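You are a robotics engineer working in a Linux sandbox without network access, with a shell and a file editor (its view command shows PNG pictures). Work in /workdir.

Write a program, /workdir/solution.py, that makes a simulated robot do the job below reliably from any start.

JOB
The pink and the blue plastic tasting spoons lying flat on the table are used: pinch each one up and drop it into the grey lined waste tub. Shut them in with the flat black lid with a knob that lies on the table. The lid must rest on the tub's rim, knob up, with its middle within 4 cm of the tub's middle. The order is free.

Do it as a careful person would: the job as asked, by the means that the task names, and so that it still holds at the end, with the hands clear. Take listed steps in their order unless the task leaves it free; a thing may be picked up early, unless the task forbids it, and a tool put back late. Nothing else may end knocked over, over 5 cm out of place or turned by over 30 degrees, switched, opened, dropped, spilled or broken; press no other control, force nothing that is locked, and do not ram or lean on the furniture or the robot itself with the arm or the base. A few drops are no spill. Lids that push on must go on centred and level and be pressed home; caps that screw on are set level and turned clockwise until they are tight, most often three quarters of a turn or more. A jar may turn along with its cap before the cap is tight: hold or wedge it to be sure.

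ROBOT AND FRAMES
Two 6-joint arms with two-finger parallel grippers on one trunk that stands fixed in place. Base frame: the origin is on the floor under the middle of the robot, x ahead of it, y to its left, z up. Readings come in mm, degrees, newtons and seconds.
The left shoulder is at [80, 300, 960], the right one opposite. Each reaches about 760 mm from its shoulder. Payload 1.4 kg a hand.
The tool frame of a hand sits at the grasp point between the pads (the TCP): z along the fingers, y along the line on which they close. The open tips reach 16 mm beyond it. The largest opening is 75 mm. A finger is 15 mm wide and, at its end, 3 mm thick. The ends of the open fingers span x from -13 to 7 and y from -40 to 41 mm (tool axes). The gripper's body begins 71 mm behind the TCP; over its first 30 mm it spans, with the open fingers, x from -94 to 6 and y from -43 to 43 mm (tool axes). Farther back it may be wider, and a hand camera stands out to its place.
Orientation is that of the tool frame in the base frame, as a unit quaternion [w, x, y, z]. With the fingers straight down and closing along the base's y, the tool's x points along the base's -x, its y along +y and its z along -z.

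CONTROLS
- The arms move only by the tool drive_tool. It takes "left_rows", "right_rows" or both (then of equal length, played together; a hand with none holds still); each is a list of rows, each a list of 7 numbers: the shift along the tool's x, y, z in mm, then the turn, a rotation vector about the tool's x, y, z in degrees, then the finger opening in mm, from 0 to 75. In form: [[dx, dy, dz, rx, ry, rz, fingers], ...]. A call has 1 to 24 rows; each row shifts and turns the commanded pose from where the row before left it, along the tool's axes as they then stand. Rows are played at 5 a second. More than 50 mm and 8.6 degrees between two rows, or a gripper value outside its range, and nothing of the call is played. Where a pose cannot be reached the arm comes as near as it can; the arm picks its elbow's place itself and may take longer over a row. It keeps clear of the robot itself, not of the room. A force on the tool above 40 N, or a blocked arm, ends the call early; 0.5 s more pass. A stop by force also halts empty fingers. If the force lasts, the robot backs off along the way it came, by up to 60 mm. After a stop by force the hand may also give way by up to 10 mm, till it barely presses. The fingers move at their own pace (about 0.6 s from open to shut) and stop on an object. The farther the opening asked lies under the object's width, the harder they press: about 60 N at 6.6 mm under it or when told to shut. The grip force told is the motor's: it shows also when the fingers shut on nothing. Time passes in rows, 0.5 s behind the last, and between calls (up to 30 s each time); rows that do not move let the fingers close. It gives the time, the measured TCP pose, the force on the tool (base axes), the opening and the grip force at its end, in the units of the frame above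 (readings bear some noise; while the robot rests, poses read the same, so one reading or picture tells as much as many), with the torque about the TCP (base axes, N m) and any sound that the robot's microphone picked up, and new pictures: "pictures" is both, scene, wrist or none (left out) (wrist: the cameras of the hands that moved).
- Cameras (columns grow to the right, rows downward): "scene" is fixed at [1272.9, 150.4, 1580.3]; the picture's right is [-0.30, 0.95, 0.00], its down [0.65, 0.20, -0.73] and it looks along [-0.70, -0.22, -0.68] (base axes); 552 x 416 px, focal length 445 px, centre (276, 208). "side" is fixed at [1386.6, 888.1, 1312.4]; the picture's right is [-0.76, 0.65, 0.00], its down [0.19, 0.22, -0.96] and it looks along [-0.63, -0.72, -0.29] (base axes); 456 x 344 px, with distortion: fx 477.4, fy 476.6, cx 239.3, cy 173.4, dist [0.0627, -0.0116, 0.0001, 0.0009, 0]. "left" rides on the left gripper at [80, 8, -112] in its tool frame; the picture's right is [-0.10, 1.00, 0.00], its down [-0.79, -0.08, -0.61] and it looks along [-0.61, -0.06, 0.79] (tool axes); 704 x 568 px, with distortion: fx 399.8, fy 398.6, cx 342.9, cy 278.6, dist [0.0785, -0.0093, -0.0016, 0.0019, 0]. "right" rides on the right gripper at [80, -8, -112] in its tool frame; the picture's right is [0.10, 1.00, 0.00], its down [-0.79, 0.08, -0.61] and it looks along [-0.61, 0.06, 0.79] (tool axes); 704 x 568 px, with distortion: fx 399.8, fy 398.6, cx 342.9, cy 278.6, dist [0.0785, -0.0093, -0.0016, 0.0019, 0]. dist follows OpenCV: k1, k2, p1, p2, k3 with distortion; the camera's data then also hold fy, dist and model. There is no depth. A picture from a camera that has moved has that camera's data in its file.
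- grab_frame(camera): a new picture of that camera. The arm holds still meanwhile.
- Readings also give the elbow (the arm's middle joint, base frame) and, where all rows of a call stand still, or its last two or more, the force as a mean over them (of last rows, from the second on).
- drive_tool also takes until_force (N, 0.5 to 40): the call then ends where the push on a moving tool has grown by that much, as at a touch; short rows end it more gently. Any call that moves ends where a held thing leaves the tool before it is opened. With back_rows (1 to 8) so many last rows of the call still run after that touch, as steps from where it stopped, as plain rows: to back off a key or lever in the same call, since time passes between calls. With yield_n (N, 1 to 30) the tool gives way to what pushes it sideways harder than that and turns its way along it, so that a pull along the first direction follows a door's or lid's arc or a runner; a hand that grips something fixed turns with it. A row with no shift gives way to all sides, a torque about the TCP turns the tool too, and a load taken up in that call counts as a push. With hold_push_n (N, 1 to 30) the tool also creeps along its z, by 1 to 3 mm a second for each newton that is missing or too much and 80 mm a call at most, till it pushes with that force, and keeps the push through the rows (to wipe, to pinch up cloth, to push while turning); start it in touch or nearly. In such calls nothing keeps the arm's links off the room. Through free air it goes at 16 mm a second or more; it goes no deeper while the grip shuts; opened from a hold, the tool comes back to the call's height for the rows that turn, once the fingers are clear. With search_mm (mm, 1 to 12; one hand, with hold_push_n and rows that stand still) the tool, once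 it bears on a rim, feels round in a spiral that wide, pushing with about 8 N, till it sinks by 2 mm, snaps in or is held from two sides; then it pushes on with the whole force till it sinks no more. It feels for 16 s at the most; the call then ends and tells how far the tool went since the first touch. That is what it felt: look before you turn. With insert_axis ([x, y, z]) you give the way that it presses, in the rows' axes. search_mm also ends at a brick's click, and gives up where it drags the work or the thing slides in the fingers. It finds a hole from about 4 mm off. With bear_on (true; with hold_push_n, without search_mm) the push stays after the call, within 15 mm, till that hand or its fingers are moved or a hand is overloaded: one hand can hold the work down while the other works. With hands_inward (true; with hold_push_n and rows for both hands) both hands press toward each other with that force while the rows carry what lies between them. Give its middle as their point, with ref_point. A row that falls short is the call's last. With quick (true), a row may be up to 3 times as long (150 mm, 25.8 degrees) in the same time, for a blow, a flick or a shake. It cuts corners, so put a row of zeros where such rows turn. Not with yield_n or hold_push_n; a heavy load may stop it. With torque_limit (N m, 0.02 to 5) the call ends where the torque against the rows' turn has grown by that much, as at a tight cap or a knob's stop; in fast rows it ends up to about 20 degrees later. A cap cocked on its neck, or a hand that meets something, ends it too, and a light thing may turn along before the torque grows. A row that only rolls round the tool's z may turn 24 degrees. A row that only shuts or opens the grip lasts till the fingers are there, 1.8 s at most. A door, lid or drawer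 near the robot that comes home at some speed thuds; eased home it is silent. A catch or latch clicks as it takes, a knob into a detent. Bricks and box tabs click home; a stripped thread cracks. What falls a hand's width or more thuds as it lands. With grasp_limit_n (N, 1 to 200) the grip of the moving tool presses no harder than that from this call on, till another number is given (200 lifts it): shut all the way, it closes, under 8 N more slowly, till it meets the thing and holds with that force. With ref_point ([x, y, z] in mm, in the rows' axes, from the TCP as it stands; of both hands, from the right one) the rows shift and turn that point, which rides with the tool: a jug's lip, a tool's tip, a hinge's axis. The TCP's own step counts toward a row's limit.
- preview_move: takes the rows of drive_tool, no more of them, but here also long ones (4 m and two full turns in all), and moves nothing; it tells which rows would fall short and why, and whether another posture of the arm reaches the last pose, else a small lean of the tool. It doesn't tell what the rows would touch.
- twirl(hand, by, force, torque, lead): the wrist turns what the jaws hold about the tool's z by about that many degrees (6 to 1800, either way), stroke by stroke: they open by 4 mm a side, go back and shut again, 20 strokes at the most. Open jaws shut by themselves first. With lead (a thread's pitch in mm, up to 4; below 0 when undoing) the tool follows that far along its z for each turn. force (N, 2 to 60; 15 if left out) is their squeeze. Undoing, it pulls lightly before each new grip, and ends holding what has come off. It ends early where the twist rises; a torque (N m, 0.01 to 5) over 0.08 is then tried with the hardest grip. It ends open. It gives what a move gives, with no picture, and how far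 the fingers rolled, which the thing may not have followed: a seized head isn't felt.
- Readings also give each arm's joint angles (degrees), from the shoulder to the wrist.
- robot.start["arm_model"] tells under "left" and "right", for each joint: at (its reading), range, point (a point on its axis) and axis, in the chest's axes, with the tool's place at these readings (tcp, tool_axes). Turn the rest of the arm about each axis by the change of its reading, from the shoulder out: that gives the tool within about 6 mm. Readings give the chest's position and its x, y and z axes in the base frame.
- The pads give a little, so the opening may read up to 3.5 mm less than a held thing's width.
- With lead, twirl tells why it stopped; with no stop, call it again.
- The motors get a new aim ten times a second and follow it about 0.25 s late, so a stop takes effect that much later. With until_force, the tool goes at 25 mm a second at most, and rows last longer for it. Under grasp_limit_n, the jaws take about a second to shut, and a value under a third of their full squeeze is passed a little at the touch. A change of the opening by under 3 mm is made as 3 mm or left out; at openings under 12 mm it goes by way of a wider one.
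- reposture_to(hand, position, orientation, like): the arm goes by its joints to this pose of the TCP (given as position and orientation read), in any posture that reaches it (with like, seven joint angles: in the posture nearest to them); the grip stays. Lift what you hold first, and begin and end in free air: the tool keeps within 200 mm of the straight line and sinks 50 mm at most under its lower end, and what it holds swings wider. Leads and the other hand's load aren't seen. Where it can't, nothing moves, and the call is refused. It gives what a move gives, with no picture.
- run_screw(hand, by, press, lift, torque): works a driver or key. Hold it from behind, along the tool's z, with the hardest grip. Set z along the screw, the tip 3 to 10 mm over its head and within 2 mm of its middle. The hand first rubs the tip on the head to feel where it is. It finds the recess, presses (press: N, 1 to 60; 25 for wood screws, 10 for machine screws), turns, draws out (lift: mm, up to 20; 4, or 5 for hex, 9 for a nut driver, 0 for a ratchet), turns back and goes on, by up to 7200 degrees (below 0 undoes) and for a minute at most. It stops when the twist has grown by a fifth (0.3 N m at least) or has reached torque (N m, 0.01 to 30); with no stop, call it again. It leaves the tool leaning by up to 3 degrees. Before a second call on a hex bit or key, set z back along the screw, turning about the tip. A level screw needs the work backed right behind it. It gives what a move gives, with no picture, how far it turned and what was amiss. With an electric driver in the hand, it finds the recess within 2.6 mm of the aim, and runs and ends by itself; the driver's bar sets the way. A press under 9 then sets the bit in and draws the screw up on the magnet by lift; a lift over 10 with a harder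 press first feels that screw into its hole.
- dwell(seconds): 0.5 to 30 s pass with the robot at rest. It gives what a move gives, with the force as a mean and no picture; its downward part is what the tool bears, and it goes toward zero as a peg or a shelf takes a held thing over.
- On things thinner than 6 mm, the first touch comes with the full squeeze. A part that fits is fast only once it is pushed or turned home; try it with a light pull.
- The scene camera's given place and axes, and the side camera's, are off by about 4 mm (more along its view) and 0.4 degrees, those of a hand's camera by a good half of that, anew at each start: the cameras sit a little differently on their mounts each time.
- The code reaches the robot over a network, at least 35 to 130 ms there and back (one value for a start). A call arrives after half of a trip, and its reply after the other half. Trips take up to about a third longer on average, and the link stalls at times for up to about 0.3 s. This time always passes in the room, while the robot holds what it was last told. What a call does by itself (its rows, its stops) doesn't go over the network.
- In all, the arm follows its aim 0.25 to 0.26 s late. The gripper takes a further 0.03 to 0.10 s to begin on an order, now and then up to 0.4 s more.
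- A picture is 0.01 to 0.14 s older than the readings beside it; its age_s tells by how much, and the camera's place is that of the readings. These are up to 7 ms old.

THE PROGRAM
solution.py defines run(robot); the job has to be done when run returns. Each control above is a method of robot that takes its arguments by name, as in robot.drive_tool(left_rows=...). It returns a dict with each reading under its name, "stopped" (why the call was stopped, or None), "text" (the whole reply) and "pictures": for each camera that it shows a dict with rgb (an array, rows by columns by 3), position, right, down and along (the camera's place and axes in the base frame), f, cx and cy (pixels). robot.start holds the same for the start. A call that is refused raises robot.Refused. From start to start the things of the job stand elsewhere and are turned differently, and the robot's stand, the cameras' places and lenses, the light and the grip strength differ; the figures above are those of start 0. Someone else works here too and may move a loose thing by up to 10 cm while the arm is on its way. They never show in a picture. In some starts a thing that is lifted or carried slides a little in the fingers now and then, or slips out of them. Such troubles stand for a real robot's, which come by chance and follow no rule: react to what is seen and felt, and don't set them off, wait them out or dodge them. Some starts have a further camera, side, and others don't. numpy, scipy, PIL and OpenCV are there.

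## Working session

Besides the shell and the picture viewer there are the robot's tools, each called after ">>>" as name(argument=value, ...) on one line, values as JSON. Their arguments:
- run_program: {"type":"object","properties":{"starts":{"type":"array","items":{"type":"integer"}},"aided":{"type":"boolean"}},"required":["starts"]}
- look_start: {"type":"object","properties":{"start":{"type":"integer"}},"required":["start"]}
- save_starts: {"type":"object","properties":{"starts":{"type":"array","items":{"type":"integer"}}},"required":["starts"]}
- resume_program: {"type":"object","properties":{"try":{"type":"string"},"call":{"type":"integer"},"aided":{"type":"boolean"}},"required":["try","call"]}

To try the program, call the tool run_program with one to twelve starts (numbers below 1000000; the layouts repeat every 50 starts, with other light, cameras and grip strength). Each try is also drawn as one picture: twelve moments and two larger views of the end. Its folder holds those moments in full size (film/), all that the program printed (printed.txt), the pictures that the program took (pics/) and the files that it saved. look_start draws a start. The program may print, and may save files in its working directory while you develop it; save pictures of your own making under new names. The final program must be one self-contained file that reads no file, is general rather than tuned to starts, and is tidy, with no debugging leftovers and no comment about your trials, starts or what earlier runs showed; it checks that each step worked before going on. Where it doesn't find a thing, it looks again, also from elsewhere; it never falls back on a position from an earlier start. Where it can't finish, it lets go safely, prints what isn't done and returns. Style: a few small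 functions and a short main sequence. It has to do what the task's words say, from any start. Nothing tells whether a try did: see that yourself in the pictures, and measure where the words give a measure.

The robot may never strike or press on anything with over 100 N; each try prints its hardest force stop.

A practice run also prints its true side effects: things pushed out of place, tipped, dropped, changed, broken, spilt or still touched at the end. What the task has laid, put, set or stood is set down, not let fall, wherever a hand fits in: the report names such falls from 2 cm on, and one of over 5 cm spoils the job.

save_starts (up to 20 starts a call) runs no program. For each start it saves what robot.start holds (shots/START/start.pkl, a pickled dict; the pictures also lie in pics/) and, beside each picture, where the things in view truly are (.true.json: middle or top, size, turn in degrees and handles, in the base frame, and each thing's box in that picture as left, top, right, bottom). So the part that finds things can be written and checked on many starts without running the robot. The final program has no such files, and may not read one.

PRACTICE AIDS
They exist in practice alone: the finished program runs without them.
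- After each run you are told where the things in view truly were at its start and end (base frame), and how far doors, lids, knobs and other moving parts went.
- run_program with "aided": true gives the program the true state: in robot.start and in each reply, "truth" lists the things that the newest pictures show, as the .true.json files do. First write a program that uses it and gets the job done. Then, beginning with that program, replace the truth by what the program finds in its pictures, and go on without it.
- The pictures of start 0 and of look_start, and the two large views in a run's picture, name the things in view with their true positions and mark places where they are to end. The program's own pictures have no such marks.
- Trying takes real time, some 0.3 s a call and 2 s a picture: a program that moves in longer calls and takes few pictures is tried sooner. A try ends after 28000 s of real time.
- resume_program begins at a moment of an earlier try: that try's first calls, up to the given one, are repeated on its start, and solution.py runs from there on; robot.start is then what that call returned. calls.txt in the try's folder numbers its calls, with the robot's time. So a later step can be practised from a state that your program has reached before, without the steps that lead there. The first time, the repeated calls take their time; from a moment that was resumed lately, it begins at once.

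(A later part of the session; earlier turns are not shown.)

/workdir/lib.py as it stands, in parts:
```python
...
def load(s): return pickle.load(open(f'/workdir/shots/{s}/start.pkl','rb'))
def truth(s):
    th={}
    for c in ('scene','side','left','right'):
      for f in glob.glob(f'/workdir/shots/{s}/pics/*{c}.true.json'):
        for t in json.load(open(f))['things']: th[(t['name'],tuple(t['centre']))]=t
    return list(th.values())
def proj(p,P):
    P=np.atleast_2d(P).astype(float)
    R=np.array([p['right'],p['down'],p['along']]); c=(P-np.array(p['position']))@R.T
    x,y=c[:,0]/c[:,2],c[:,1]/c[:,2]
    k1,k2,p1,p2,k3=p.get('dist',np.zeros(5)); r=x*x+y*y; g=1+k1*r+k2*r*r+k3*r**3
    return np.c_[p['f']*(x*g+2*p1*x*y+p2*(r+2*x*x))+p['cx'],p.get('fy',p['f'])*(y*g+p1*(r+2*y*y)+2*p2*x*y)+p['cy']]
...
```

```bash
cd /workdir && cat main1.py main2.py main3.py dbg.py lib.py pics.py t14.py
```

```text
def true(robot, name):
    return [t for t in robot.grab_frame(camera='scene')['truth'] if name in t['name']]

def run(robot):
    L, R = Arm(robot, 'left'), Arm(robot, 'right')
    L.park(); R.park()
    t = true(robot, 'tub')[0]
    tub = np.r_[placed([[-5, 0, 0]], [*t['centre'][:2], 750, t['yaw']])[0], t['yaw']]
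    cups = np.vstack([ring(34, 34, z) + [*c['centre'][:2], 750] for c in true(robot, 'cup') for z in (30, 50, 70)] + [np.zeros((0, 3))])
    tree = obstacles(tub, cups)
    for i, colour in enumerate(('pink', 'blue')):
        t = true(robot, 'spoon')[i]
        spoon = np.r_[t['centre'][:2], 753, t['yaw']]
        print('true', spoon, 'scene', find_spoons(look(robot, 'scene'), colour))
        pose, cost = plan_pinch(L, spoon, tree)
        print('plan', pose, cost)
        L.opening = 40
        L.go_over(shifted(pose, (0, 0, -60)))
        print('high', find_spoons(L.view(), colour))
        for back in (70, 28):
            L.move(shifted(pose, (0, 0, -back)), near=5)
            f = find_spoons(L.view(), colour)
            print('back', back, f)
            if f and f[0][1] > .6: spoon = f[0][0]
            pose, cost = plan_pinch(L, spoon, tree, pose[3])
            print('plan', pose, cost)
        L.opening = 30
        L.move(shifted(pose, up=14), step=10, near=3)
        L.touch_down(12)
        print('down', find_spoons(L.view(), colour))
        L.grip(0)
        w0 = L.width
        held = (placed([[-48, 0, 0], [0, 0, 0], [48, 0, 0]], spoon) - pose[:3]) @ tool_axes(pose)
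        L.view()
        L.move(shifted(L.pose, up=40), step=12)
        L.view()
        print('Pinch', colour, pose, w0, L.width)
        drop, cost = plan_drop(L, tub, tree, held)
        print('drop', drop, cost)
        L.go_over(drop)
        L.move(drop, step=20)
        L.view()
        L.grip(35)
        L.view()
        L.rise()
        L.view()
        L.park()


def true(robot, name):
    return [t for t in robot.grab_frame(camera='scene')['truth'] if name in t['name']]

def tl(robot, tag=''):
    l = true(robot, 'lid')[0]; print('Lid', tag, l['centre'], l['yaw'], l['tilt'], l['foot_top_z'])
    return np.r_[l['centre'][:2], l['foot_top_z'][0], l['yaw']]

def run(robot):
    L, R = Arm(robot, 'left'), Arm(robot, 'right')
    L.park(); R.park()
    t = true(robot, 'tub')[0]
    tub = np.r_[placed([[-5, 0, 0]], [*t['centre'][:2], 750, t['yaw']])[0], t['yaw']]
    lid = tl(robot)
    cost, pick, put = plan_lid(R, lid, tub)
    if cost > 8:
        d = (R.base - lid[:3]) * [1, 1, 0]; d /= np.linalg.norm(d)
        r = np.linalg.norm((R.base - lid[:3])[:2]) - 75
        pose = shifted(np.r_[lid[:3] + 75 * d + [0, 0, 18], np.degrees(np.arctan2(-d[1], -d[0])), 0, np.clip((r - 465) / 4, 0, 48)], -TIP)
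        print('drag', pose, R.slack(pose[None]))
        R.opening = 0
        R.go_over(shifted(pose, (0, 0, -60)))
        R.move(shifted(pose, up=20), near=5)
        R.touch_down(18)
        for i in range(4):
            R.head_for(R.pose + np.r_[22 * d, 0, 0, 0], 5)
            tl(robot, f"{R.pose} {R.reply['right_ft_force']}")
            R.head_for(shifted(R.pose, up=-10))
        R.move(shifted(R.pose, up=50))
        R.rise()
        lid = tl(robot)
        cost, pick, put = plan_lid(R, lid, tub)
    print('plan', cost, pick, put)
    if cost > 100: return
    R.opening = 75
    R.go_over(shifted(pick, (0, 0, -160)), 900)
    for back in (160, 100, 50):
        R.move(shifted(pick, (0, 0, -back)))
        R.view()
    R.move(pick, 12, near=4)
    R.view()
    R.grip(0)
    tl(robot, f'gripped {R.width}')
    R.view()
    R.move(shifted(pick, up=40), 10)
    tl(robot, f'lifted {R.width} {R.pose}')
    R.view()
    R.move(shifted(pick, up=put[2] - pick[2] + 50), 20)
    R.move(shifted(put, up=50), 20)
    tl(robot, f'over {R.width} {R.pose}')
    R.view()
    R.move(shifted(put, up=20), 10, near=4)
    R.touch_down(15)
    tl(robot, f'down {R.width} {R.pose}')
    R.grip(70)
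    R.move(shifted(R.pose, (0, 0, -50), up=30))
    R.park()
    tl(robot, f'end tub {tub}')


def true(robot, name):
    return [t for t in robot.grab_frame(camera='scene')['truth'] if name in t['name']]

def tl(robot, tag=''):
    l = true(robot, 'lid')[0]; print('Lid', tag, l['centre'], l['yaw'], l['tilt'], l['foot_top_z'])
    return np.r_[l['centre'][:2], l['foot_top_z'][0], l['yaw']]

def run(robot):
    R = Arm(robot, 'right')
    for opening, lean, press in ((0, 35, 6), (30, 30, 10)):
        lid = tl(robot, f'--- {opening} {lean} {press}')
        d = (R.base - lid[:3]) * [1, 1, 0]; d /= np.linalg.norm(d)
        pose = shifted(np.r_[lid[:3] + 70 * d + [0, 0, 20], np.degrees(np.arctan2(-d[1], -d[0])), 0, lean], -TIP)
        R.opening = opening
        R.move(shifted(pose, up=70))
        R.move(shifted(pose, up=20), near=5)
        R.touch_down(18)
        aim = shifted(R.pose, up=-8)
        for i in range(10):
            err = pose + np.r_[d * min(i, 6) * 8, 0, 0, 0] - R.pose
            err[2] = np.clip(2 * (R.reply['right_ft_force'][2] - press), -8, 8)
            new = aim + np.clip(err, -12, 12)
            R.head_for(new, 8, aim); aim = new
            tl(robot, f"{R.pose[[0,2,5]]} {(aim - R.pose)[[0,2,5]]} {R.reply['right_ft_force']}")
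        R.head_for(shifted(R.pose, up=5), 10, aim)
        tl(robot, f"{R.pose}")
        R.move(shifted(R.pose, up=70))


# ---- development wrapper
import pickle, traceback
np.set_printoptions(precision=1, suppress=True, linewidth=200)
_run = run
class _Rec:
    def __init__(s, robot):
        s.r, s.start, s.Refused, s.log = robot, robot.start, robot.Refused, [('start', {}, robot.start)]
        s.f = open('trace.txt', 'w')
    def __getattr__(s, n):
        def f(**k):
            r = getattr(s.r, n)(**k); s.log.append((n, k, r))
            line = f"{len(s.log)-1} {n} {k.get('camera','')}"
            for h in ('left', 'right'):
                if h + '_rows' in k and n == 'drive_tool':
                    a = Arm(s, h); a.reply = r
                    ex = [l for l in r['text'].split('\n') if not l.startswith(('left_', 'right_', 'chest', 'time', 'left joints', 'right joints'))]
                    line = f"{len(s.log)-1} t={r['time']:.0f} {h[0]} n={len(k[h+'_rows'])} {a.pose} w={a.width} g={r[h+'_grasp_force']:.0f} F={r[h+'_ft_force']} {ex or ''}"
            s.f.write(line + '\n'); s.f.flush()
            return r
        return f
def run(robot):
    global print
    rec = _Rec(robot)
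    import builtins
    def print(*a):
        builtins.print('  #', *a, file=rec.f)
        if isinstance(a[0], str) and a[0][:1].isupper(): builtins.print(*a)
    try: _run(rec)
    except Exception: print('EXC', traceback.format_exc()[-600:])
    pickle.dump(rec.log, open('log.pkl', 'wb')); rec.f.close()
import pickle,json,glob,cv2,numpy as np
from scipy.spatial.transform import Rotation as Rot
def load(s): return pickle.load(open(f'/workdir/shots/{s}/start.pkl','rb'))
def truth(s):
    th={}
    for c in ('scene','side','left','right'):
      for f in glob.glob(f'/workdir/shots/{s}/pics/*{c}.true.json'):
        for t in json.load(open(f))['things']: th[(t['name'],tuple(t['centre']))]=t
    return list(th.values())
def proj(p,P):
    P=np.atleast_2d(P).astype(float)
    R=np.array([p['right'],p['down'],p['along']]); c=(P-np.array(p['position']))@R.T
    x,y=c[:,0]/c[:,2],c[:,1]/c[:,2]
    k1,k2,p1,p2,k3=p.get('dist',np.zeros(5)); r=x*x+y*y; g=1+k1*r+k2*r*r+k3*r**3
    return np.c_[p['f']*(x*g+2*p1*x*y+p2*(r+2*x*x))+p['cx'],p.get('fy',p['f'])*(y*g+p1*(r+2*y*y)+2*p2*x*y)+p['cy']]
def qm(q): return Rot.from_quat([q[1],q[2],q[3],q[0]]).as_matrix()
import pickle,sys,cv2,numpy as np,glob
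run=sorted(glob.glob(f'/workdir/runs/*{sys.argv[1]}'))[-1];L=pickle.load(open(run+'/log.pkl','rb'))
if len(sys.argv)==2: print(run,[(i,*r['pictures']) for i,(n,k,r) in enumerate(L) if r.get('pictures')]);sys.exit()
ims=[]
for a in sys.argv[2:]:
    p=list(L[int(a)][2]['pictures'].values())[0];im=cv2.resize(p['rgb'][...,::-1],(480,380),interpolation=cv2.INTER_AREA);cv2.putText(im,a,(5,20),0,.6,(0,255,255),2);ims.append(im)
n=min(3,len(ims)) if len(ims)!=4 else 2
while len(ims)%n: ims.append(ims[0]*0)
cv2.imwrite('/workdir/v/a.png',np.vstack([np.hstack(ims[i:i+n]) for i in range(0,len(ims),n)]))
from lib import *
exec(open('src/1_head.py').read()+open('src/3_see.py').read())
import time
np.set_printoptions(precision=1,suppress=True,linewidth=230)
class Rb:
    def __init__(s,d): s.start=d
    def grab_frame(s,camera): return s.start
if __name__=='__main__':
  E=[];t0=time.time();ims=[]
  for s in range(30):
    T=truth(s);v=View(Rb(load(s)),'scene')
    tub,a=find_tub(v);lid,b=find_lid(v)
    t=[t for t in T if 'tub' in t['name']][0];l=[t for t in T if 'lid' in t['name']][0]
    et=(tub[:3]-t['centre']+turn('Z',t['yaw'])@[5,0,0])[:2];el=lid[:2]-l['centre'][:2]
    E.append([*(et-el),wrap(tub[3]-t['yaw'],180),10*a,*el,wrap(lid[3]-l['yaw']),10*b])
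    if s in (0,4,2,25,18,9):
        r,g,b=np.moveaxis(cv2.medianBlur(v.rgb,5),-1,0);ims.append(np.clip(np.dstack([g*160,g*160,60+(r-b)*2000]),0,255).astype(np.uint8)[:300])
  E=np.array(E);print(E.T,E.std(0),(time.time()-t0)/30)
  cv2.imwrite('v/a.png',np.vstack([np.hstack(ims[:3]),np.hstack(ims[3:])]))
```

```bash
cd /workdir && cat vis.py t11.py mont.py; cat shots/0/pics/*scene.true.json | head -c 3000; nproc
```

```text
import cv2
import numpy as np
from scipy import ndimage
from scipy.optimize import minimize
from scipy.spatial.transform import Rotation

TABLE = 750.0
TUB = dict(top=(125, 79, 45), foot=(108, 63, 35), height=108)
LID = dict(top=(96, 144, 6), foot=(97, 145, 6), height=18)
KNOB = np.array([-14.0, 10.0, 34.0])
KNOB_HALF = np.array([13.0, 27.0, 15.0])


def turn(axes, *angles):
    return Rotation.from_euler(axes, np.squeeze(angles), degrees=True).as_matrix()


def grid(*axes):
    return np.stack(np.meshgrid(*axes, indexing="ij"), -1).reshape(-1, len(axes)).astype(float)


class View:
    def __init__(self, picture):
        self.eye = np.array(picture["position"], float)
        self.axes = np.array([picture["right"], picture["down"], picture["along"]], float)
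        self.focal = np.array([picture["f"], picture.get("fy", picture["f"])])
        self.centre = np.array([picture["cx"], picture["cy"]]) - 0.5
        self.dist = np.array(picture.get("dist", np.zeros(5)), float)
        rgb = picture["rgb"].astype(np.float32)
        table = grid(np.arange(200, 900, 8), np.arange(-500, 500, 8), [TABLE])
        seen = np.stack([self.sample(rgb[..., c], table) for c in range(3)], -1)
        seen = seen[np.isfinite(seen[:, 1])]
        lo, hi = np.percentile(seen[:, 1], [55, 85])
        self.rgb = rgb / np.median(seen[(seen[:, 1] >= lo) & (seen[:, 1] <= hi)], 0)

    def project(self, points):
        local = (points - self.eye) @ self.axes.T
        x, y = np.moveaxis(local[..., :2] / np.maximum(local[..., 2:], 1), -1, 0).clip(-2, 2)
        k1, k2, p1, p2, _ = self.dist
        r = x * x + y * y
        gain = 1 + k1 * r + k2 * r * r + 2 * p1 * y + 2 * p2 * x
        return np.stack([x * gain + p2 * r, y * gain + p1 * r], -1) * self.focal + self.centre

    def sample(self, image, points):
        pixels = np.moveaxis(self.project(points), -1, 0)[::-1]
        return ndimage.map_coordinates(image, pixels, order=1, cval=np.nan)

    def on_level(self, pixels, height):
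        flat = cv2.undistortPoints(((pixels - self.centre) / self.focal)[:, None], np.eye(3), self.dist)[:, 0]
        rays = np.c_[flat, np.ones(len(flat))] @ self.axes
        return self.eye + rays * (height - self.eye[2]) / np.minimum(rays[:, 2:], -1e-3)


def ring(size, n=10):
    """Points round a rectangle with rounded corners, and their outward normals, as complex numbers."""
    a, b, radius = size
    corners = np.array([1 + 1j, -1 + 1j, -1 - 1j, 1 - 1j])
    corners = corners.real * (a - radius) + 1j * corners.imag * (b - radius)
    along = np.r_[np.linspace(0, 1, n), 1, 1]
    bend = np.r_[np.zeros(n), 1 / 3, 2 / 3]
    normals = np.concatenate([1j ** (k + bend) for k in range(4)])
    core = np.concatenate([corners[k - 1] + (corners[k] - corners[k - 1]) * along for k in range(4)])
    return core + radius * normals, normals


def silhouette(shape, poses, eye, grow):
    """Outline of a box-like thing as seen from eye, for poses (x, y, z, yaw)."""
    poses = np.atleast_2d(poses)
    middle, spin = poses[:, :1] + 1j * poses[:, 1:2], np.exp(1j * np.radians(poses[:, 3:4]))
    (top, normals), (foot, _) = ring(shape["top"]), ring(shape["foot"])
    out = ((eye[0] + 1j * eye[1] - middle) / spin - foot) / normals
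    facing = out.real * shape["height"] > ((top - foot) / normals).real * (eye[2] - poses[:, 2:3])
    flat = middle + spin * (np.where(facing, foot, top) + grow * normals)
    return np.stack([flat.real, flat.imag, poses[:, 2:3] + shape["height"] * ~facing], -1)


def contrast(view, image, shape, poses, gap):
    inner, outer = (view.sample(image, silhouette(shape, poses, view.eye, g)) for g in (-gap, gap))
    return np.nan_to_num(inner - outer).mean(1)


def blur(image, sigma):
    return cv2.GaussianBlur(image, (0, 0), sigma)


def fit_outline(view, image, shape, poses):
    pixel = view.focal[0] / np.linalg.norm(view.eye - poses[:, :3].mean(0))
    for gap, keep in ((16, 30), (8, 10), (5, 3), (4, 1), (4, 1)):
        scores = contrast(view, blur(image, gap * pixel / 2), shape, poses, gap)
        best = poses[np.argsort(-scores)[:keep]]
        steps = np.linspace(-1, 1, 5) * gap * (0.7 if keep > 3 else 0.4)
        poses = (best[:, None] + grid(steps, steps, [0], steps / 2)).reshape(-1, 4)
    return best[0], scores.max()


def violet(view):
    r, g, b = np.moveaxis(blur(view.rgb, 0.8), -1, 0)
    return np.clip(((b - g) - 0.3 * (r - g)) / 0.025, 0, 1) * (g < 0.9)


def dark(view):
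    return np.clip((0.8 - view.rgb[..., 1]) / 0.65, 0, 1)


def find_tub(view):
    poses = grid(np.arange(280, 780, 20), np.arange(-300, 300, 20), [TABLE], np.arange(0, 180, 10))
    return fit_outline(view, violet(view), TUB, poses)


def knob_of(lid):
    return lid[:3] + turn("Z", lid[3]) @ KNOB


def find_lid(view):
    poses = grid(np.arange(300, 920, 20), np.arange(-520, 300, 20), [TABLE], np.arange(0, 180, 10))
    lid, score = fit_outline(view, dark(view), LID, poses)
    grey = np.log(view.rgb[..., 1] + 0.1)
    detail = np.abs(blur(grey, 0.7) - blur(grey, 2.5))
    block = KNOB + KNOB_HALF * grid(*[np.linspace(-1, 1, 7)] * 3)
    e = [view.sample(detail, lid[:3] + block @ turn("Z", lid[3] + a).T).mean() for a in (0, 180)]
    lid[3] += 180 * np.argmax(e)
    return lid, score, max(e) / min(e)
from lib import *
from core import *
np.set_printoptions(precision=0,suppress=True,linewidth=220)
class Rb: pass
for s in range(30):
    T=truth(s);t=[t for t in T if 'tub' in t['name']][0];l=[t for t in T if 'lid' in t['name']][0]
    rb=Rb();rb.start=load(s);R=Arm(rb,'right')
    tub = np.r_[placed([[-5, 0, 0]], [*t['centre'][:2], 750, t['yaw']])[0], t['yaw']];lid=np.r_[l['centre'][:2],750,l['yaw']]
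    c,a,b=plan_lid(R,lid,tub)
    print(s,'%.1f'%c,a,b,'wide' if abs(wrap(a[3]-lid[3],180))<5 else '', 'askew %.0f'%wrap(lid[3]+b[3]-a[3]-tub[3]-90,180),R.slack(np.array([a,b])))
import pickle,sys,cv2,numpy as np
cam=sys.argv[1]; out=sys.argv[2]; ss=[int(x) for x in sys.argv[3:]]
ims=[]
for s in ss:
    im=pickle.load(open(f'shots/{s}/start.pkl','rb'))['pictures'][cam]['rgb'][...,::-1].copy()
    cv2.putText(im,str(s),(5,20),0,0.7,(0,255,255),2); ims.append(im)
while len(ims)%3: ims.append(ims[0]*0)
cv2.imwrite(out,np.vstack([np.hstack(ims[i:i+3]) for i in range(0,len(ims),3)]))
{"time_s": 0.0, "things": [{"name": "tasting spoon", "centre": [345.0, 124.0, 752.0], "size": [108.0, 25.0, 5.0], "yaw": 44.0, "tilt": 0, "foot_top_z": [750.0, 755.0], "box": [357, 199, 383, 223]}, {"name": "lined waste tub", "centre": [507.0, -75.0, 810.0], "size": [259.0, 160.0, 120.0], "yaw": 45.0, "tilt": 0, "foot_top_z": [750.0, 870.0], "box": [236, 172, 332, 270]}, {"name": "tasting spoon", "centre": [477.0, 272.0, 752.0], "size": [108.0, 25.0, 5.0], "yaw": 26.0, "tilt": 0, "foot_top_z": [750.0, 755.0], "box": [412, 242, 433, 275]}, {"name": "chocolate hopper lid", "centre": [771.0, -293.0, 774.0], "size": [194.0, 290.0, 49.0], "yaw": -23.0, "tilt": 0, "foot_top_z": [750.0, 799.0], "handles": [[762.0, -279.0, 784.0]], "box": [84, 239, 230, 361]}, {"name": "blue striped paper cup", "centre": [364.0, 350.0, 786.0], "size": [69.0, 67.0, 71.0], "yaw": 105.0, "tilt": 0, "foot_top_z": [750.0, 821.0], "box": [445, 204, 478, 241]}, {"name": "pink striped paper cup", "centre": [293.0, 421.0, 786.0], "size": [69.0, 67.0, 71.0], "yaw": 55.0, "tilt": 0, "foot_top_z": [750.0, 821.0], "box": [475, 192, 507, 228]}, {"name": "tasting spoon", "centre": [433.0, 496.0, 752.0], "size": [108.0, 25.0, 5.0], "yaw":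 -40.0, "tilt": 0, "foot_top_z": [750.0, 755.0], "box": [502, 256, 533, 276]}, {"name": "paper cup", "centre": [223.0, 491.0, 786.0], "size": [69.0, 67.0, 71.0], "yaw": 5.0, "tilt": 0, "foot_top_z": [750.0, 821.0], "box": [502, 181, 534, 216]}, {"name": "green striped paper cup", "centre": [301.0, 569.0, 786.0], "size": [69.0, 67.0, 71.0], "yaw": -155.0, "tilt": 0, "foot_top_z": [750.0, 821.0], "box": [533, 206, 552, 243]}, {"name": "paper cup", "centre": [156.0, 566.0, 786.0], "size": [69.0, 67.0, 71.0], "yaw": -45.0, "tilt": 0, "foot_top_z": [750.0, 821.0], "box": [528, 172, 552, 206]}, {"name": "small white ice cream cup", "centre": [788.0, 414.0, 804.0], "size": [69.0, 69.0, 108.0], "yaw": -100.0, "tilt": 0, "foot_top_z": [750.0, 858.0], "box": [472, 358, 524, 408]}]}2
```

View /workdir/start0/pics/000_scene.png

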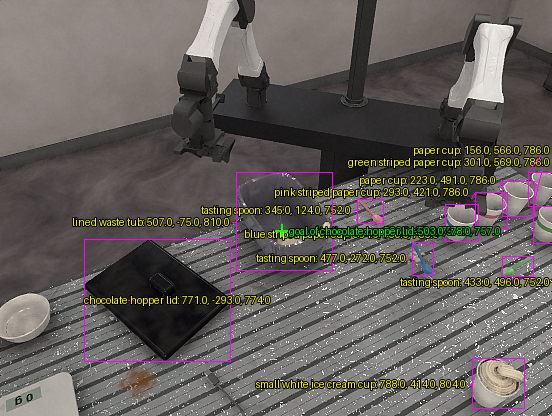

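```bash
cd /workdir && python3 pics.py 005_start1; python3 pics.py 005_start21; python3 pics.py 004_start0; python3 pics.py 004_start10; python3 pics.py 005_start0; python3 pics.py 005_start9; python3 pics.py 006_start4
```

```text
/workdir/runs/005_start1 [(0, 'scene', 'right', 'left', 'side'), (5, 'scene'), (6, 'scene'), (8, 'right'), (10, 'right'), (12, 'right'), (15, 'right'), (17, 'scene'), (18, 'right'), (21, 'scene'), (22, 'right'), (26, 'scene'), (27, 'right'), (32, 'scene'), (37, 'scene')]
/workdir/runs/005_start21 [(0, 'scene', 'right', 'left', 'side'), (5, 'scene'), (6, 'scene'), (9, 'right'), (11, 'right'), (13, 'right'), (18, 'right'), (20, 'scene'), (21, 'right'), (26, 'scene'), (27, 'right'), (30, 'scene'), (31, 'right'), (36, 'scene'), (41, 'scene')]
/workdir/runs/004_start0 [(0, 'scene', 'right', 'left', 'side'), (7, 'scene'), (8, 'scene'), (9, 'scene'), (10, 'scene'), (13, 'left'), (16, 'left'), (18, 'left'), (22, 'left'), (24, 'left'), (27, 'left'), (33, 'left'), (35, 'left'), (38, 'left'), (42, 'scene'), (43, 'scene'), (46, 'left'), (48, 'left'), (50, 'left'), (55, 'left'), (57, 'left'), (60, 'left'), (66, 'left'), (68, 'left'), (71, 'left')]
/workdir/runs/004_start10 [(0, 'scene', 'right', 'left', 'side'), (7, 'scene'), (8, 'scene'), (9, 'scene'), (10, 'scene'), (13, 'left'), (15, 'left'), (17, 'left'), (26, 'left'), (28, 'left'), (31, 'left'), (35, 'left'), (37, 'left'), (40, 'left'), (44, 'scene'), (45, 'scene'), (49, 'left'), (54, 'left'), (57, 'left'), (63, 'left'), (65, 'left'), (68, 'left'), (73, 'left'), (75, 'left'), (77, 'left')]
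/workdir/runs/005_start0 [(0, 'scene', 'right', 'left', 'side'), (5, 'scene'), (6, 'scene'), (12, 'scene'), (15, 'scene'), (18, 'scene'), (21, 'scene'), (26, 'scene')]
/workdir/runs/005_start9 [(0, 'scene', 'right', 'left', 'side'), (5, 'scene'), (6, 'scene'), (14, 'scene'), (17, 'scene'), (20, 'scene'), (23, 'scene'), (29, 'scene'), (33, 'right'), (35, 'right')]
/workdir/runs/006_start4 [(0, 'scene', 'right', 'left', 'side'), (1, 'scene'), (8, 'scene'), (10, 'scene'), (14, 'scene'), (20, 'scene'), (22, 'scene'), (26, 'scene'), (34, 'scene'), (36, 'scene'), (40, 'scene')]
```

```bash
cd /workdir && python3 pics.py 005_start1 8 10 12 15 22 27 && cp v/a.png v/b.png && python3 pics.py 005_start21 9 11 13 18 27 31 && cp v/a.png v/c.png && python3 pics.py 004_start10 15 17 28 31 49 54 57 63 68
```

```text
(no output)
```

View /workdir/v/b.png

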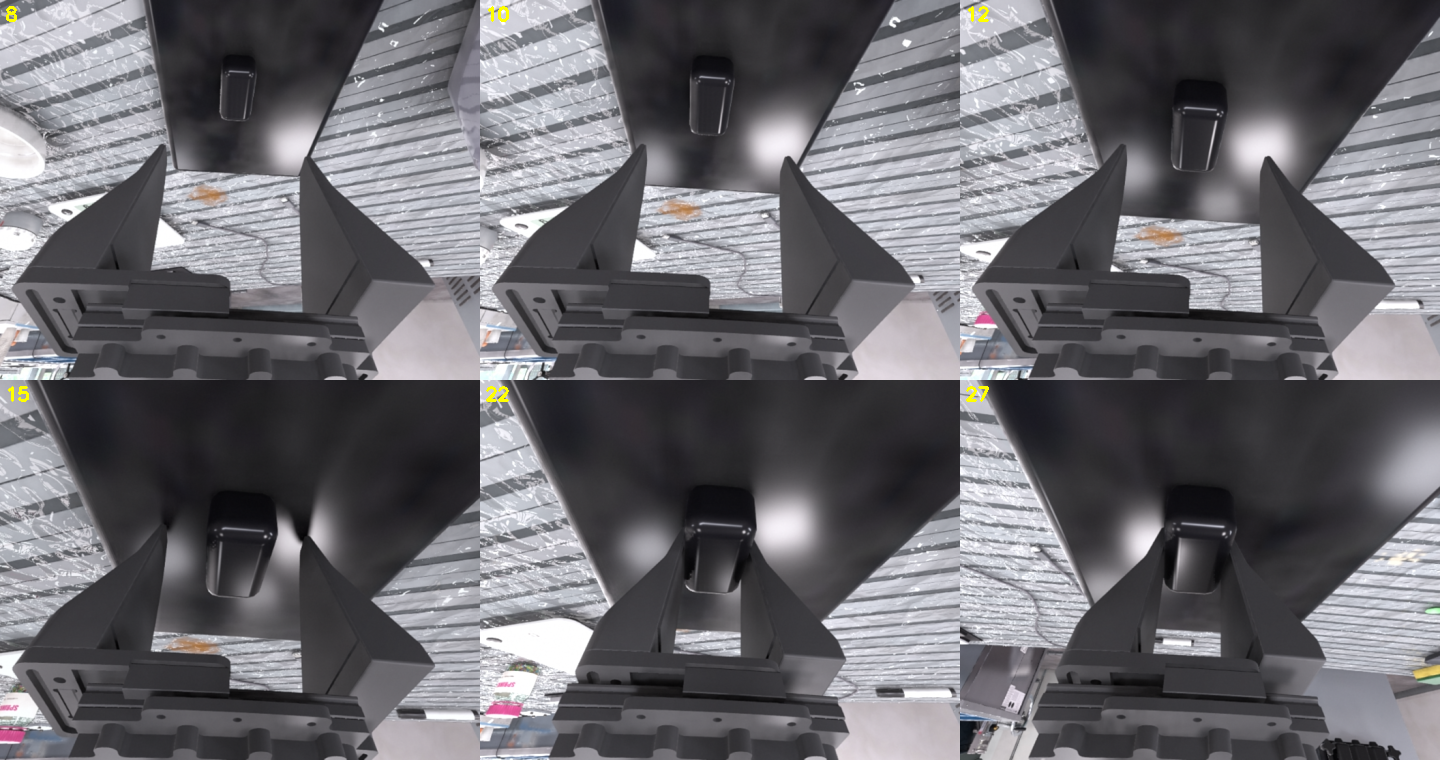

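View /workdir/v/c.png

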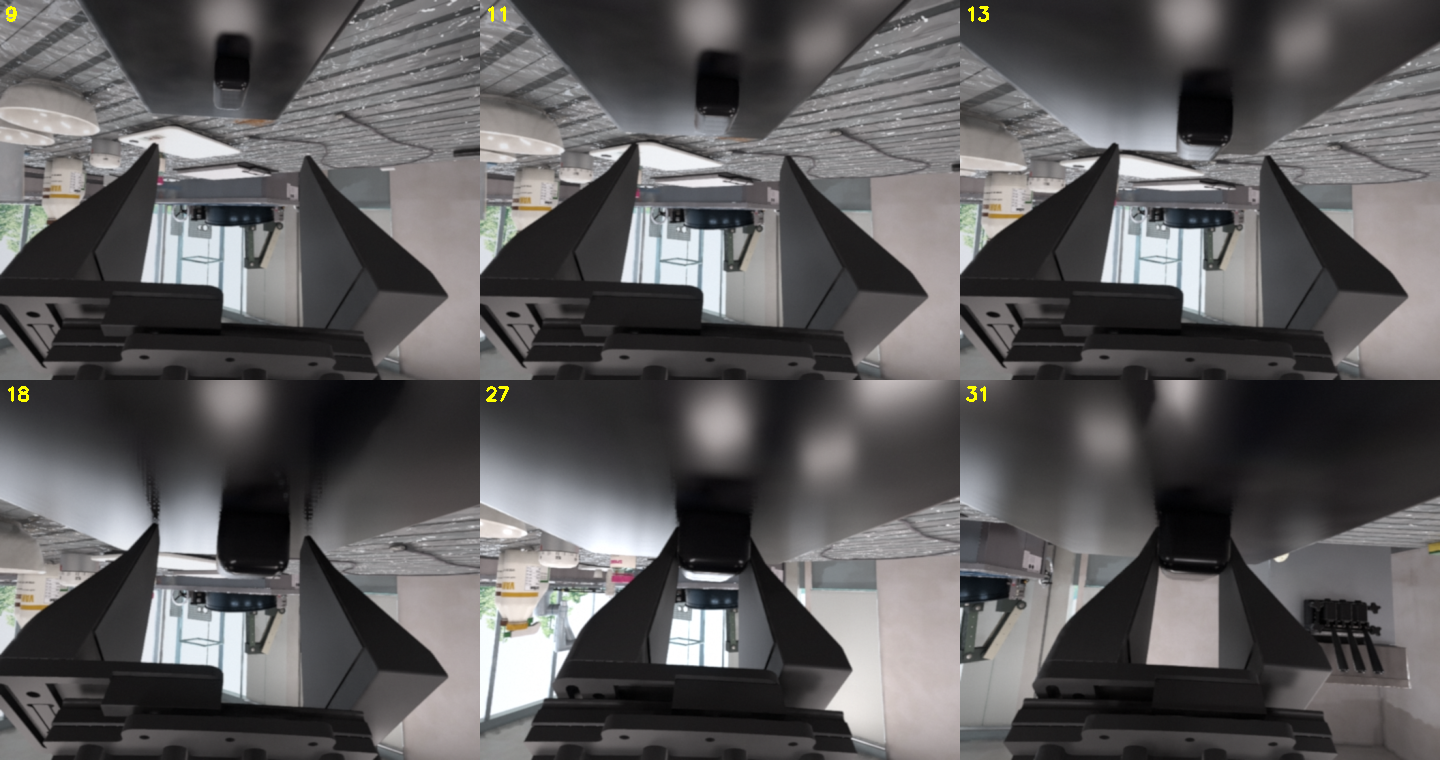

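View /workdir/v/a.png

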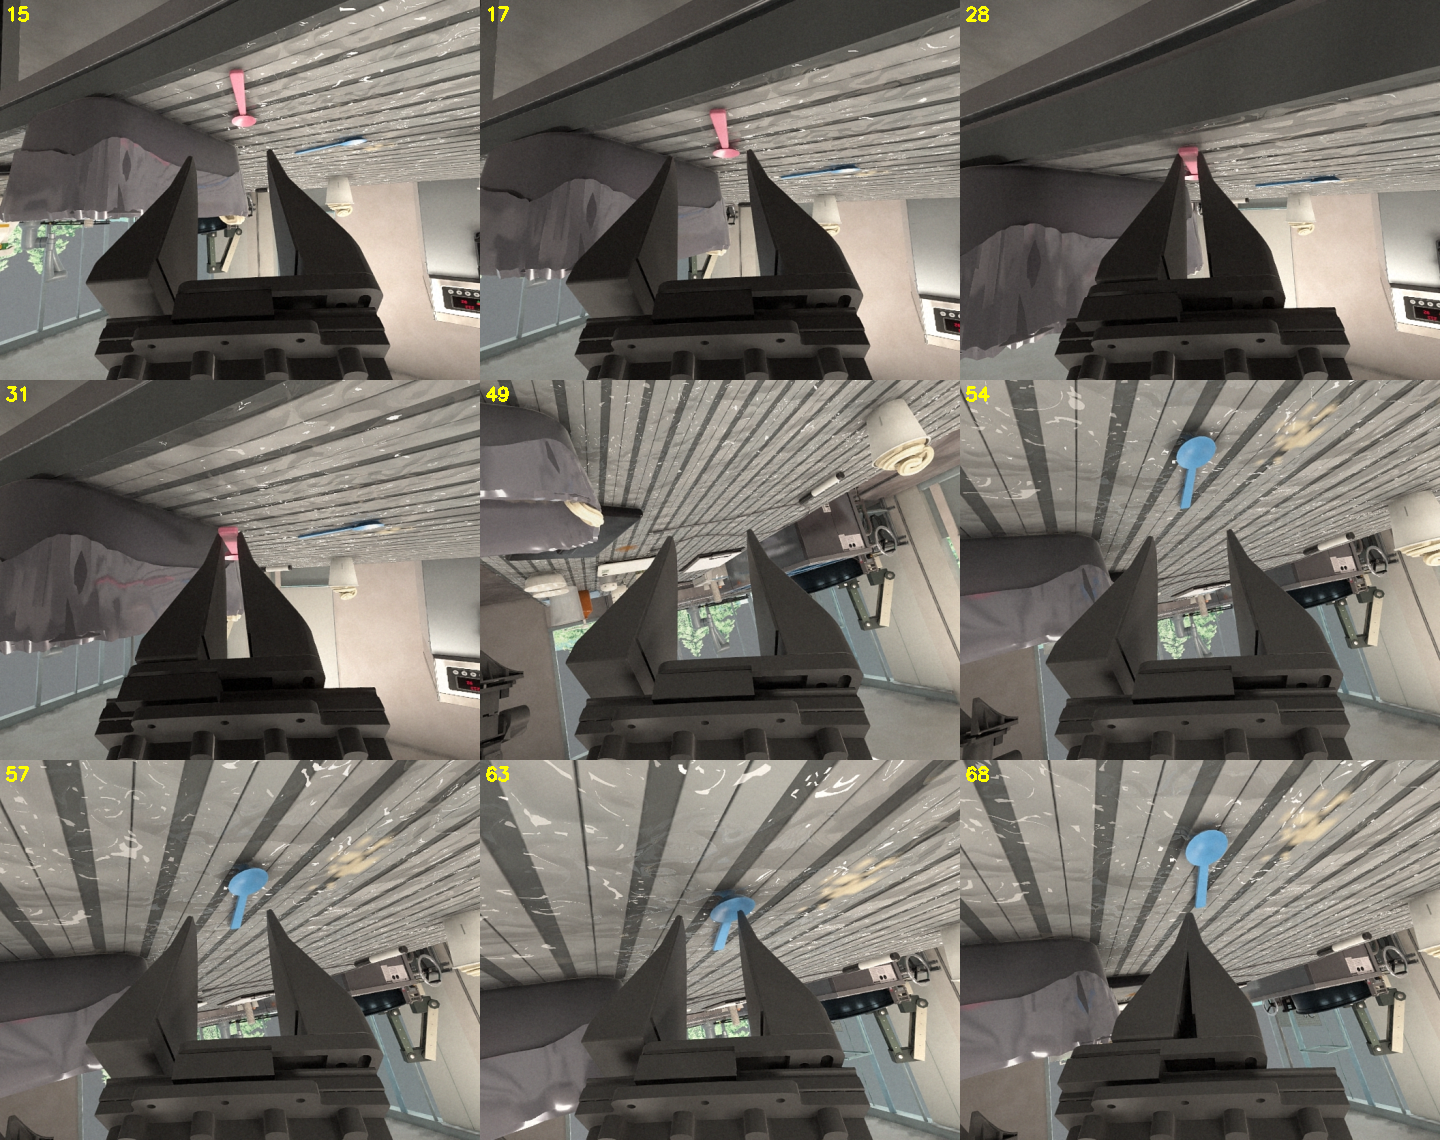

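```bash
cd /workdir && cat > t15.py <<'E'
from lib import *
np.set_printoptions(precision=0,suppress=True,linewidth=220)
W=300;ims=[]
for s in range(30):
    T=truth(s);d=load(s);p=d['pictures']['scene']
    # top view of the table plane, x up, y to the left
    sc=4.4
    u,v=np.meshgrid(np.arange(W),np.arange(230));X=1050-v*sc;Y=640-u*sc
    px=proj(p,np.c_[X.ravel(),Y.ravel(),np.full(X.size,750)]).reshape(230,W,2).astype(np.float32)
    im=cv2.remap(p['rgb'][...,::-1].copy(),px,None,cv2.INTER_LINEAR)
    f=lambda x,y:(int((640-y)/sc),int((1050-x)/sc))
    for t in T:
        a=np.radians(t['yaw']);R=np.array([[np.cos(a),-np.sin(a)],[np.sin(a),np.cos(a)]])
        c=np.array([[1,1],[-1,1],[-1,-1],[1,-1]])*np.array(t['size'][:2])/2@R.T+t['centre'][:2]
        cv2.polylines(im,[np.array([f(*q) for q in c])],True,(0,255,0) if 'tub' in t['name'] else (0,255,255) if 'lid' in t['name'] else (0,0,255) if 'spoon' in t['name'] else (255,128,0),1)
    for y in (300,-300): cv2.circle(im,f(60,y),int(650/sc),(255,255,255),1)
    cv2.putText(im,str(s),(5,20),0,.6,(0,255,255),2);ims.append(im)
cv2.imwrite('v/a.png',np.vstack([np.hstack(ims[i:i+5]) for i in range(0,30,5)]))
E
python3 t15.py; python3 t11.py
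```

```text
0 inf [ 762. -284.  789.  -23.    0.    0.] [ 512.  -88.  895. -205.    0.    0.] wide askew 20 [-10. -12.]
1 0.2 [ 462. -267.  789.  -23.    0.   20.] [455. -10. 895.   0.   0.  20.]  askew 0 [62. 26.]
2 0.4 [ 469. -343.  788.  -38.    0.   24.] [424.  30. 894.   0.   0.  24.]  askew 0 [62. 30.]
3 1.0 [ 449. -259.  788.   63.    0.   32.] [439.  72. 894.   0.   0.  32.]  askew 0 [54. 33.]
4 2.4 [ 656. -222.  787.   23.    0.   44.] [522. 115. 893.  45.   0.  44.]  askew 0 [48. 30.]
5 1.6 [ 679. -260.  788.   32.    0.   40.] [496.  -8. 894.  45.   0.  40.]  askew 0 [22. 64.]
6 1.2 [ 630. -262.  788.  -47.    0.   32.] [474.  82. 894.  45.   0.  32.]  askew 0 [19. 32.]
7 inf [ 731. -194.  789.   51.    0.    0.] [ 560.  -19.  895. -130.    0.    0.] wide askew -85 [-10. -44.]
8 2.1 [ 699. -276.  788.   16.    0.   40.] [491. -34. 894.  45.   0.  40.]  askew 0 [15. 66.]
9 inf [ 742. -238.  789.   45.    0.    0.] [ 563.  -21.  895. -135.    0.    0.] wide askew -90 [-10. -49.]
10 1.0 [ 573. -257.  788.   72.    0.   32.] [490.  34. 894.   0.   0.  32.]  askew 0 [36. 31.]
11 4.8 [ 657. -204.  787.  -47.    0.   48.] [538.  46. 893.  45.   0.  48.]  askew 0 [12. 52.]
12 inf [ 785. -180.  789. -126.    0.    0.] [ 600.  110.  895. -305.    0.    0.] wide askew -80 [-19. -10.]
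13 10.7 [ 741. -255.  787.  -14.    0.   52.] [536. -11. 893. -30.   0.  52.] wide askew 15 [11. 28.]
14 inf [ 774. -224.  789. -100.    0.    0.] [ 519.  -36.  895. -280.    0.    0.] wide askew -55 [-10. -10.]
15 inf [ 755. -176.  789. -147.    0.    0.] [ 441.  -17.  895. -325.    0.    0.] wide askew 80 [-42. -12.]
16 1.7 [ 692. -238.  788.   15.    0.   40.] [551. -11. 894.  45.   0.  40.]  askew 0 [21. 45.]
17 10.2 [ 740. -329.  787.  -19.    0.   52.] [548. -16. 893. -30.   0.  52.] wide askew 15 [14. 25.]
18 0.2 [ 440. -331.  789.   35.    0.   16.] [406. -23. 895.   0.   0.  16.]  askew 0 [57. 28.]
19 3.5 [ 694. -168.  787.  -16.    0.   48.] [439.  -2. 893.  45.   0.  48.]  askew 0 [22. 58.]
20 2.7 [ 668. -235.  787.  -39.    0.   44.] [465.  -4. 893.  45.   0.  44.]  askew 0 [19. 69.]
21 4.3 [ 735. -269.  787.    6.    0.   48.] [591.  -2. 893.  45.   0.  48.]  askew 0 [11. 42.]
22 1.1 [ 628. -163.  788.   35.    0.   36.] [523.  59. 894.  45.   0.  36.]  askew 0 [39. 29.]
23 0.9 [ 640. -198.  788.   -8.    0.   32.] [462.  16. 894.  45.   0.  32.]  askew 0 [29. 51.]
24 inf [ 744. -271.  789.  -81.    0.    0.] [ 629.   54.  895. -260.    0.    0.] wide askew -35 [-10. -10.]
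25 inf [ 729. -352.  789.   52.    0.    0.] [ 592.  -44.  895. -130.    0.    0.] wide askew -85 [-10. -40.]
26 4.1 [ 548. -238.  787.  -79.    0.   44.] [479. 112. 893.   0.   0.  44.]  askew 0 [16. 23.]
27 1.7 [ 679. -261.  788.   22.    0.   40.] [552.  47. 894.  45.   0.  40.]  askew 0 [28. 30.]
28 14.4 [ 679. -202.  787.   32.    0.   52.] [557. 108. 893.  15.   0.  52.] wide askew 60 [45. 27.]
29 2.7 [ 649. -199.  787.  -42.    0.   44.] [481. -21. 893.  45.   0.  44.]  askew 0 [20. 71.]Traceback (most recent call last):
  File "/workdir/t15.py", line 13, in <module>
    a=np.radians(t['yaw']);R=np.array([[np.cos(a),-np.sin(a)],[np.sin(a),np.cos(a)]])
                 ~^^^^^^^
KeyError: 'yaw'
```

View /workdir/v/a.png

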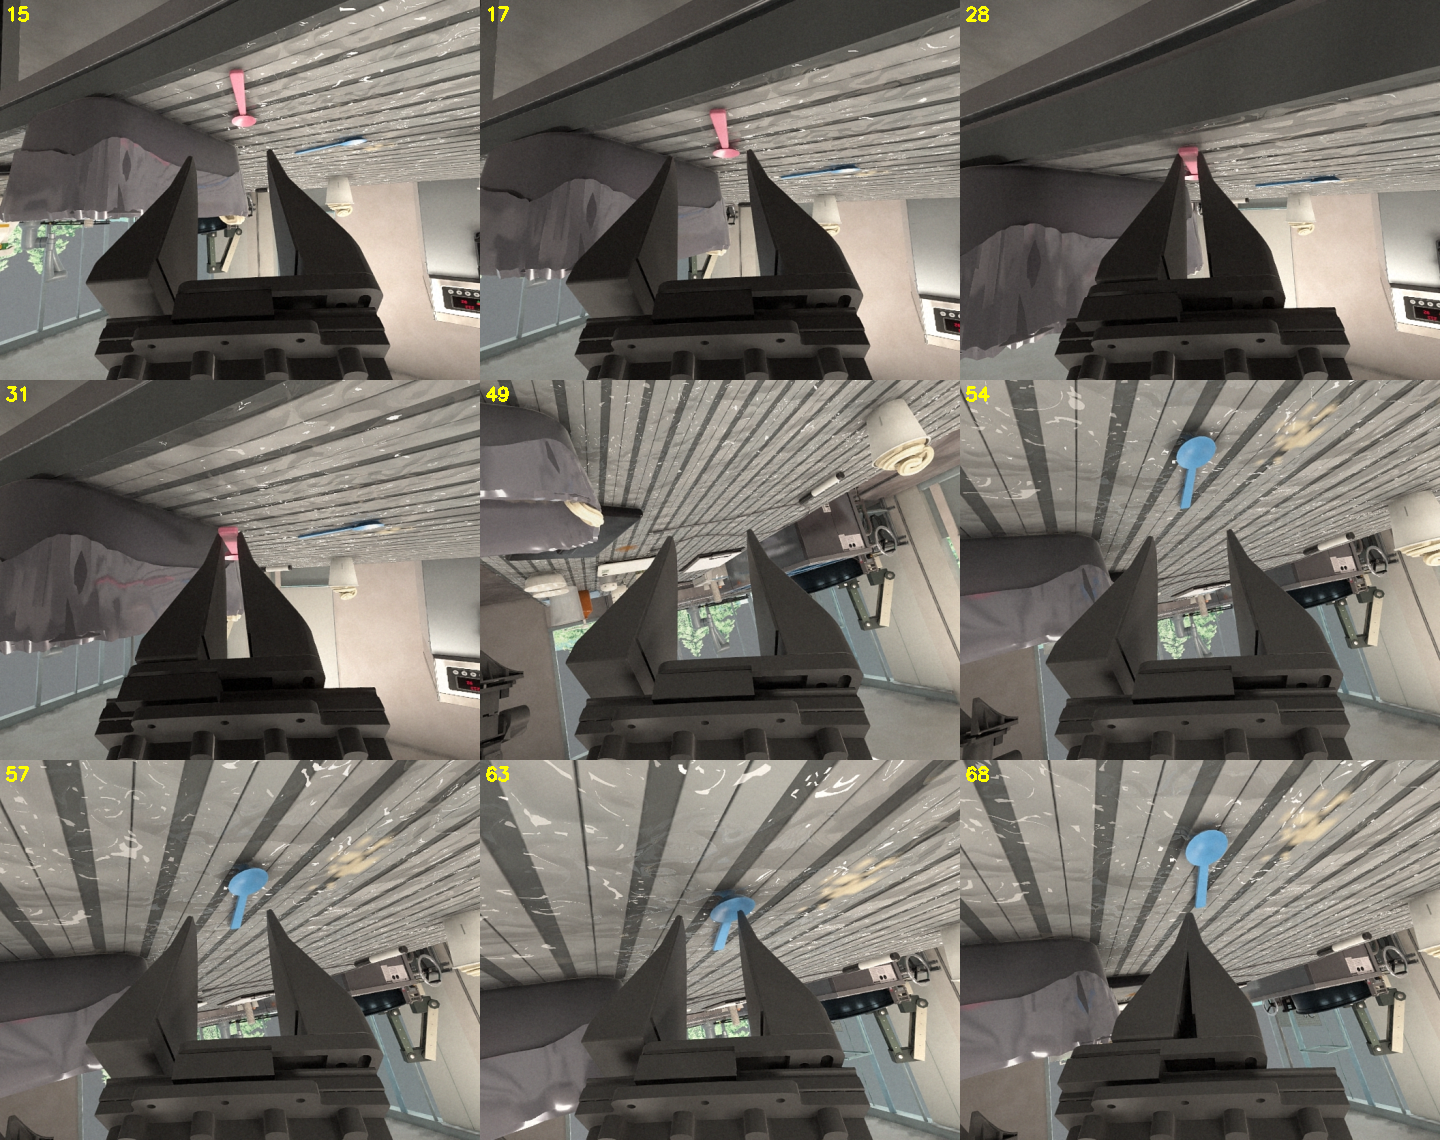

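```bash
cd /workdir && sed -i "s/np.radians(t\['yaw'\])/np.radians(t.get('yaw',0))/" t15.py && python3 t15.py
```

```text
Traceback (most recent call last):
  File "/workdir/t15.py", line 14, in <module>
    c=np.array([[1,1],[-1,1],[-1,-1],[1,-1]])*np.array(t['size'][:2])/2@R.T+t['centre'][:2]
                                                       ~^^^^^^^^
KeyError: 'size'
```

View /workdir/v/a.png

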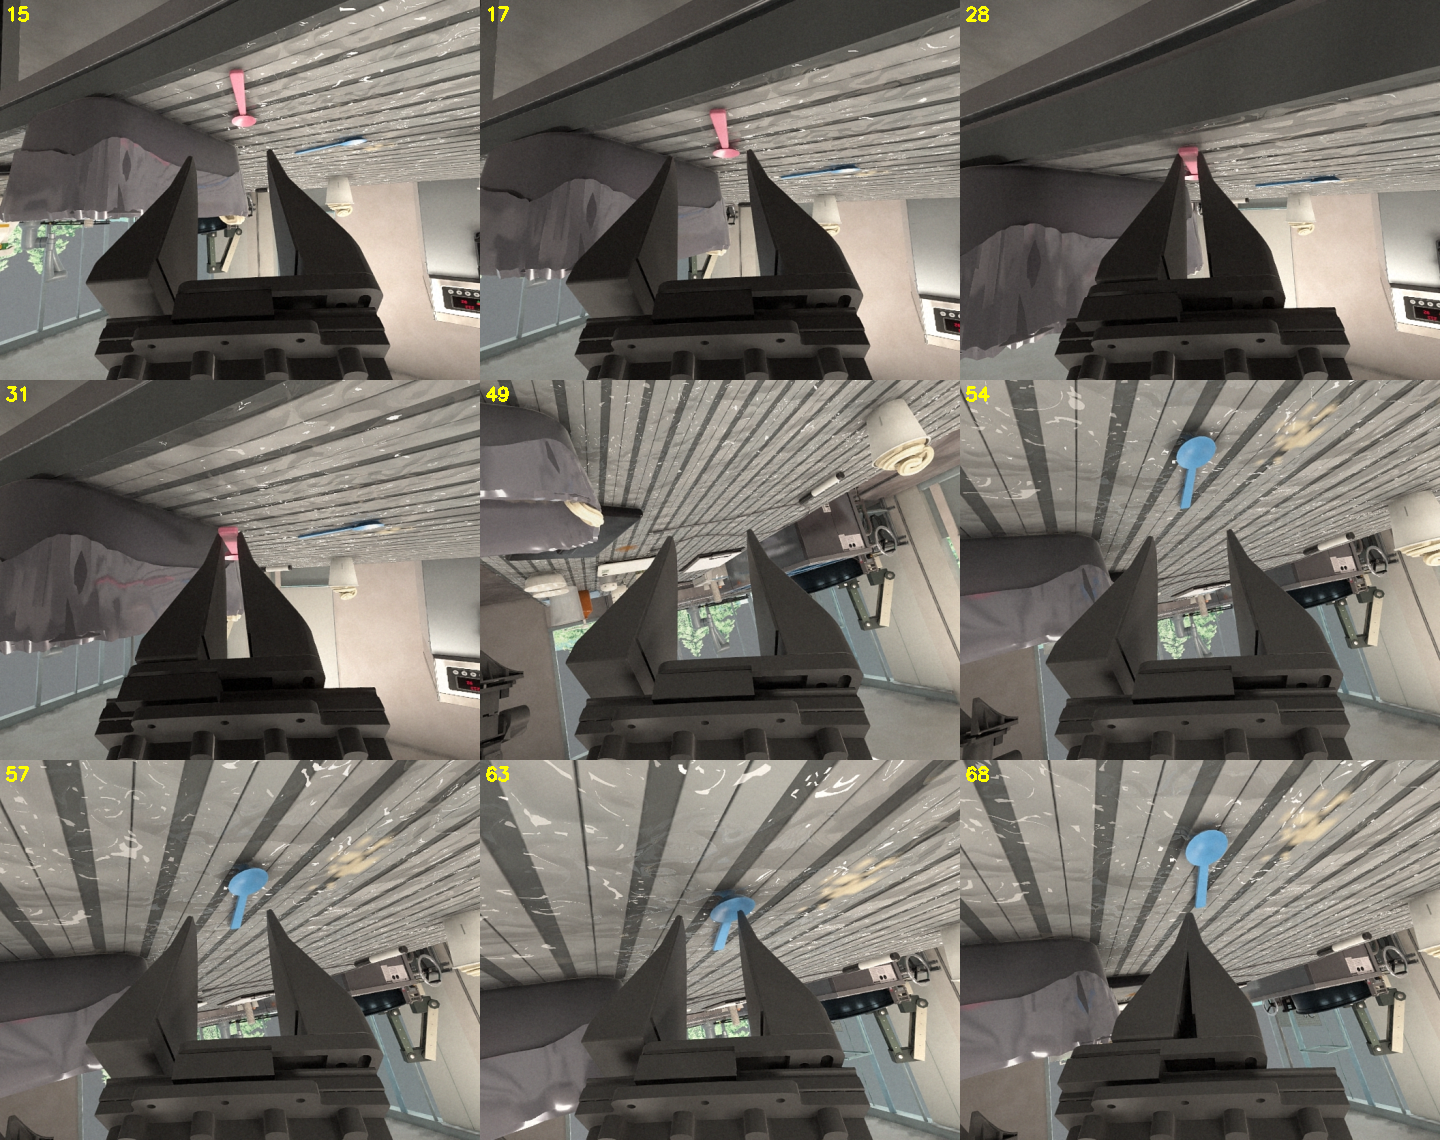

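```bash
cd /workdir && sed -i "s/    for t in T:/    for t in [t for t in T if 'size' in t]:/" t15.py && python3 t15.py && echo ok
```

```text
ok
```

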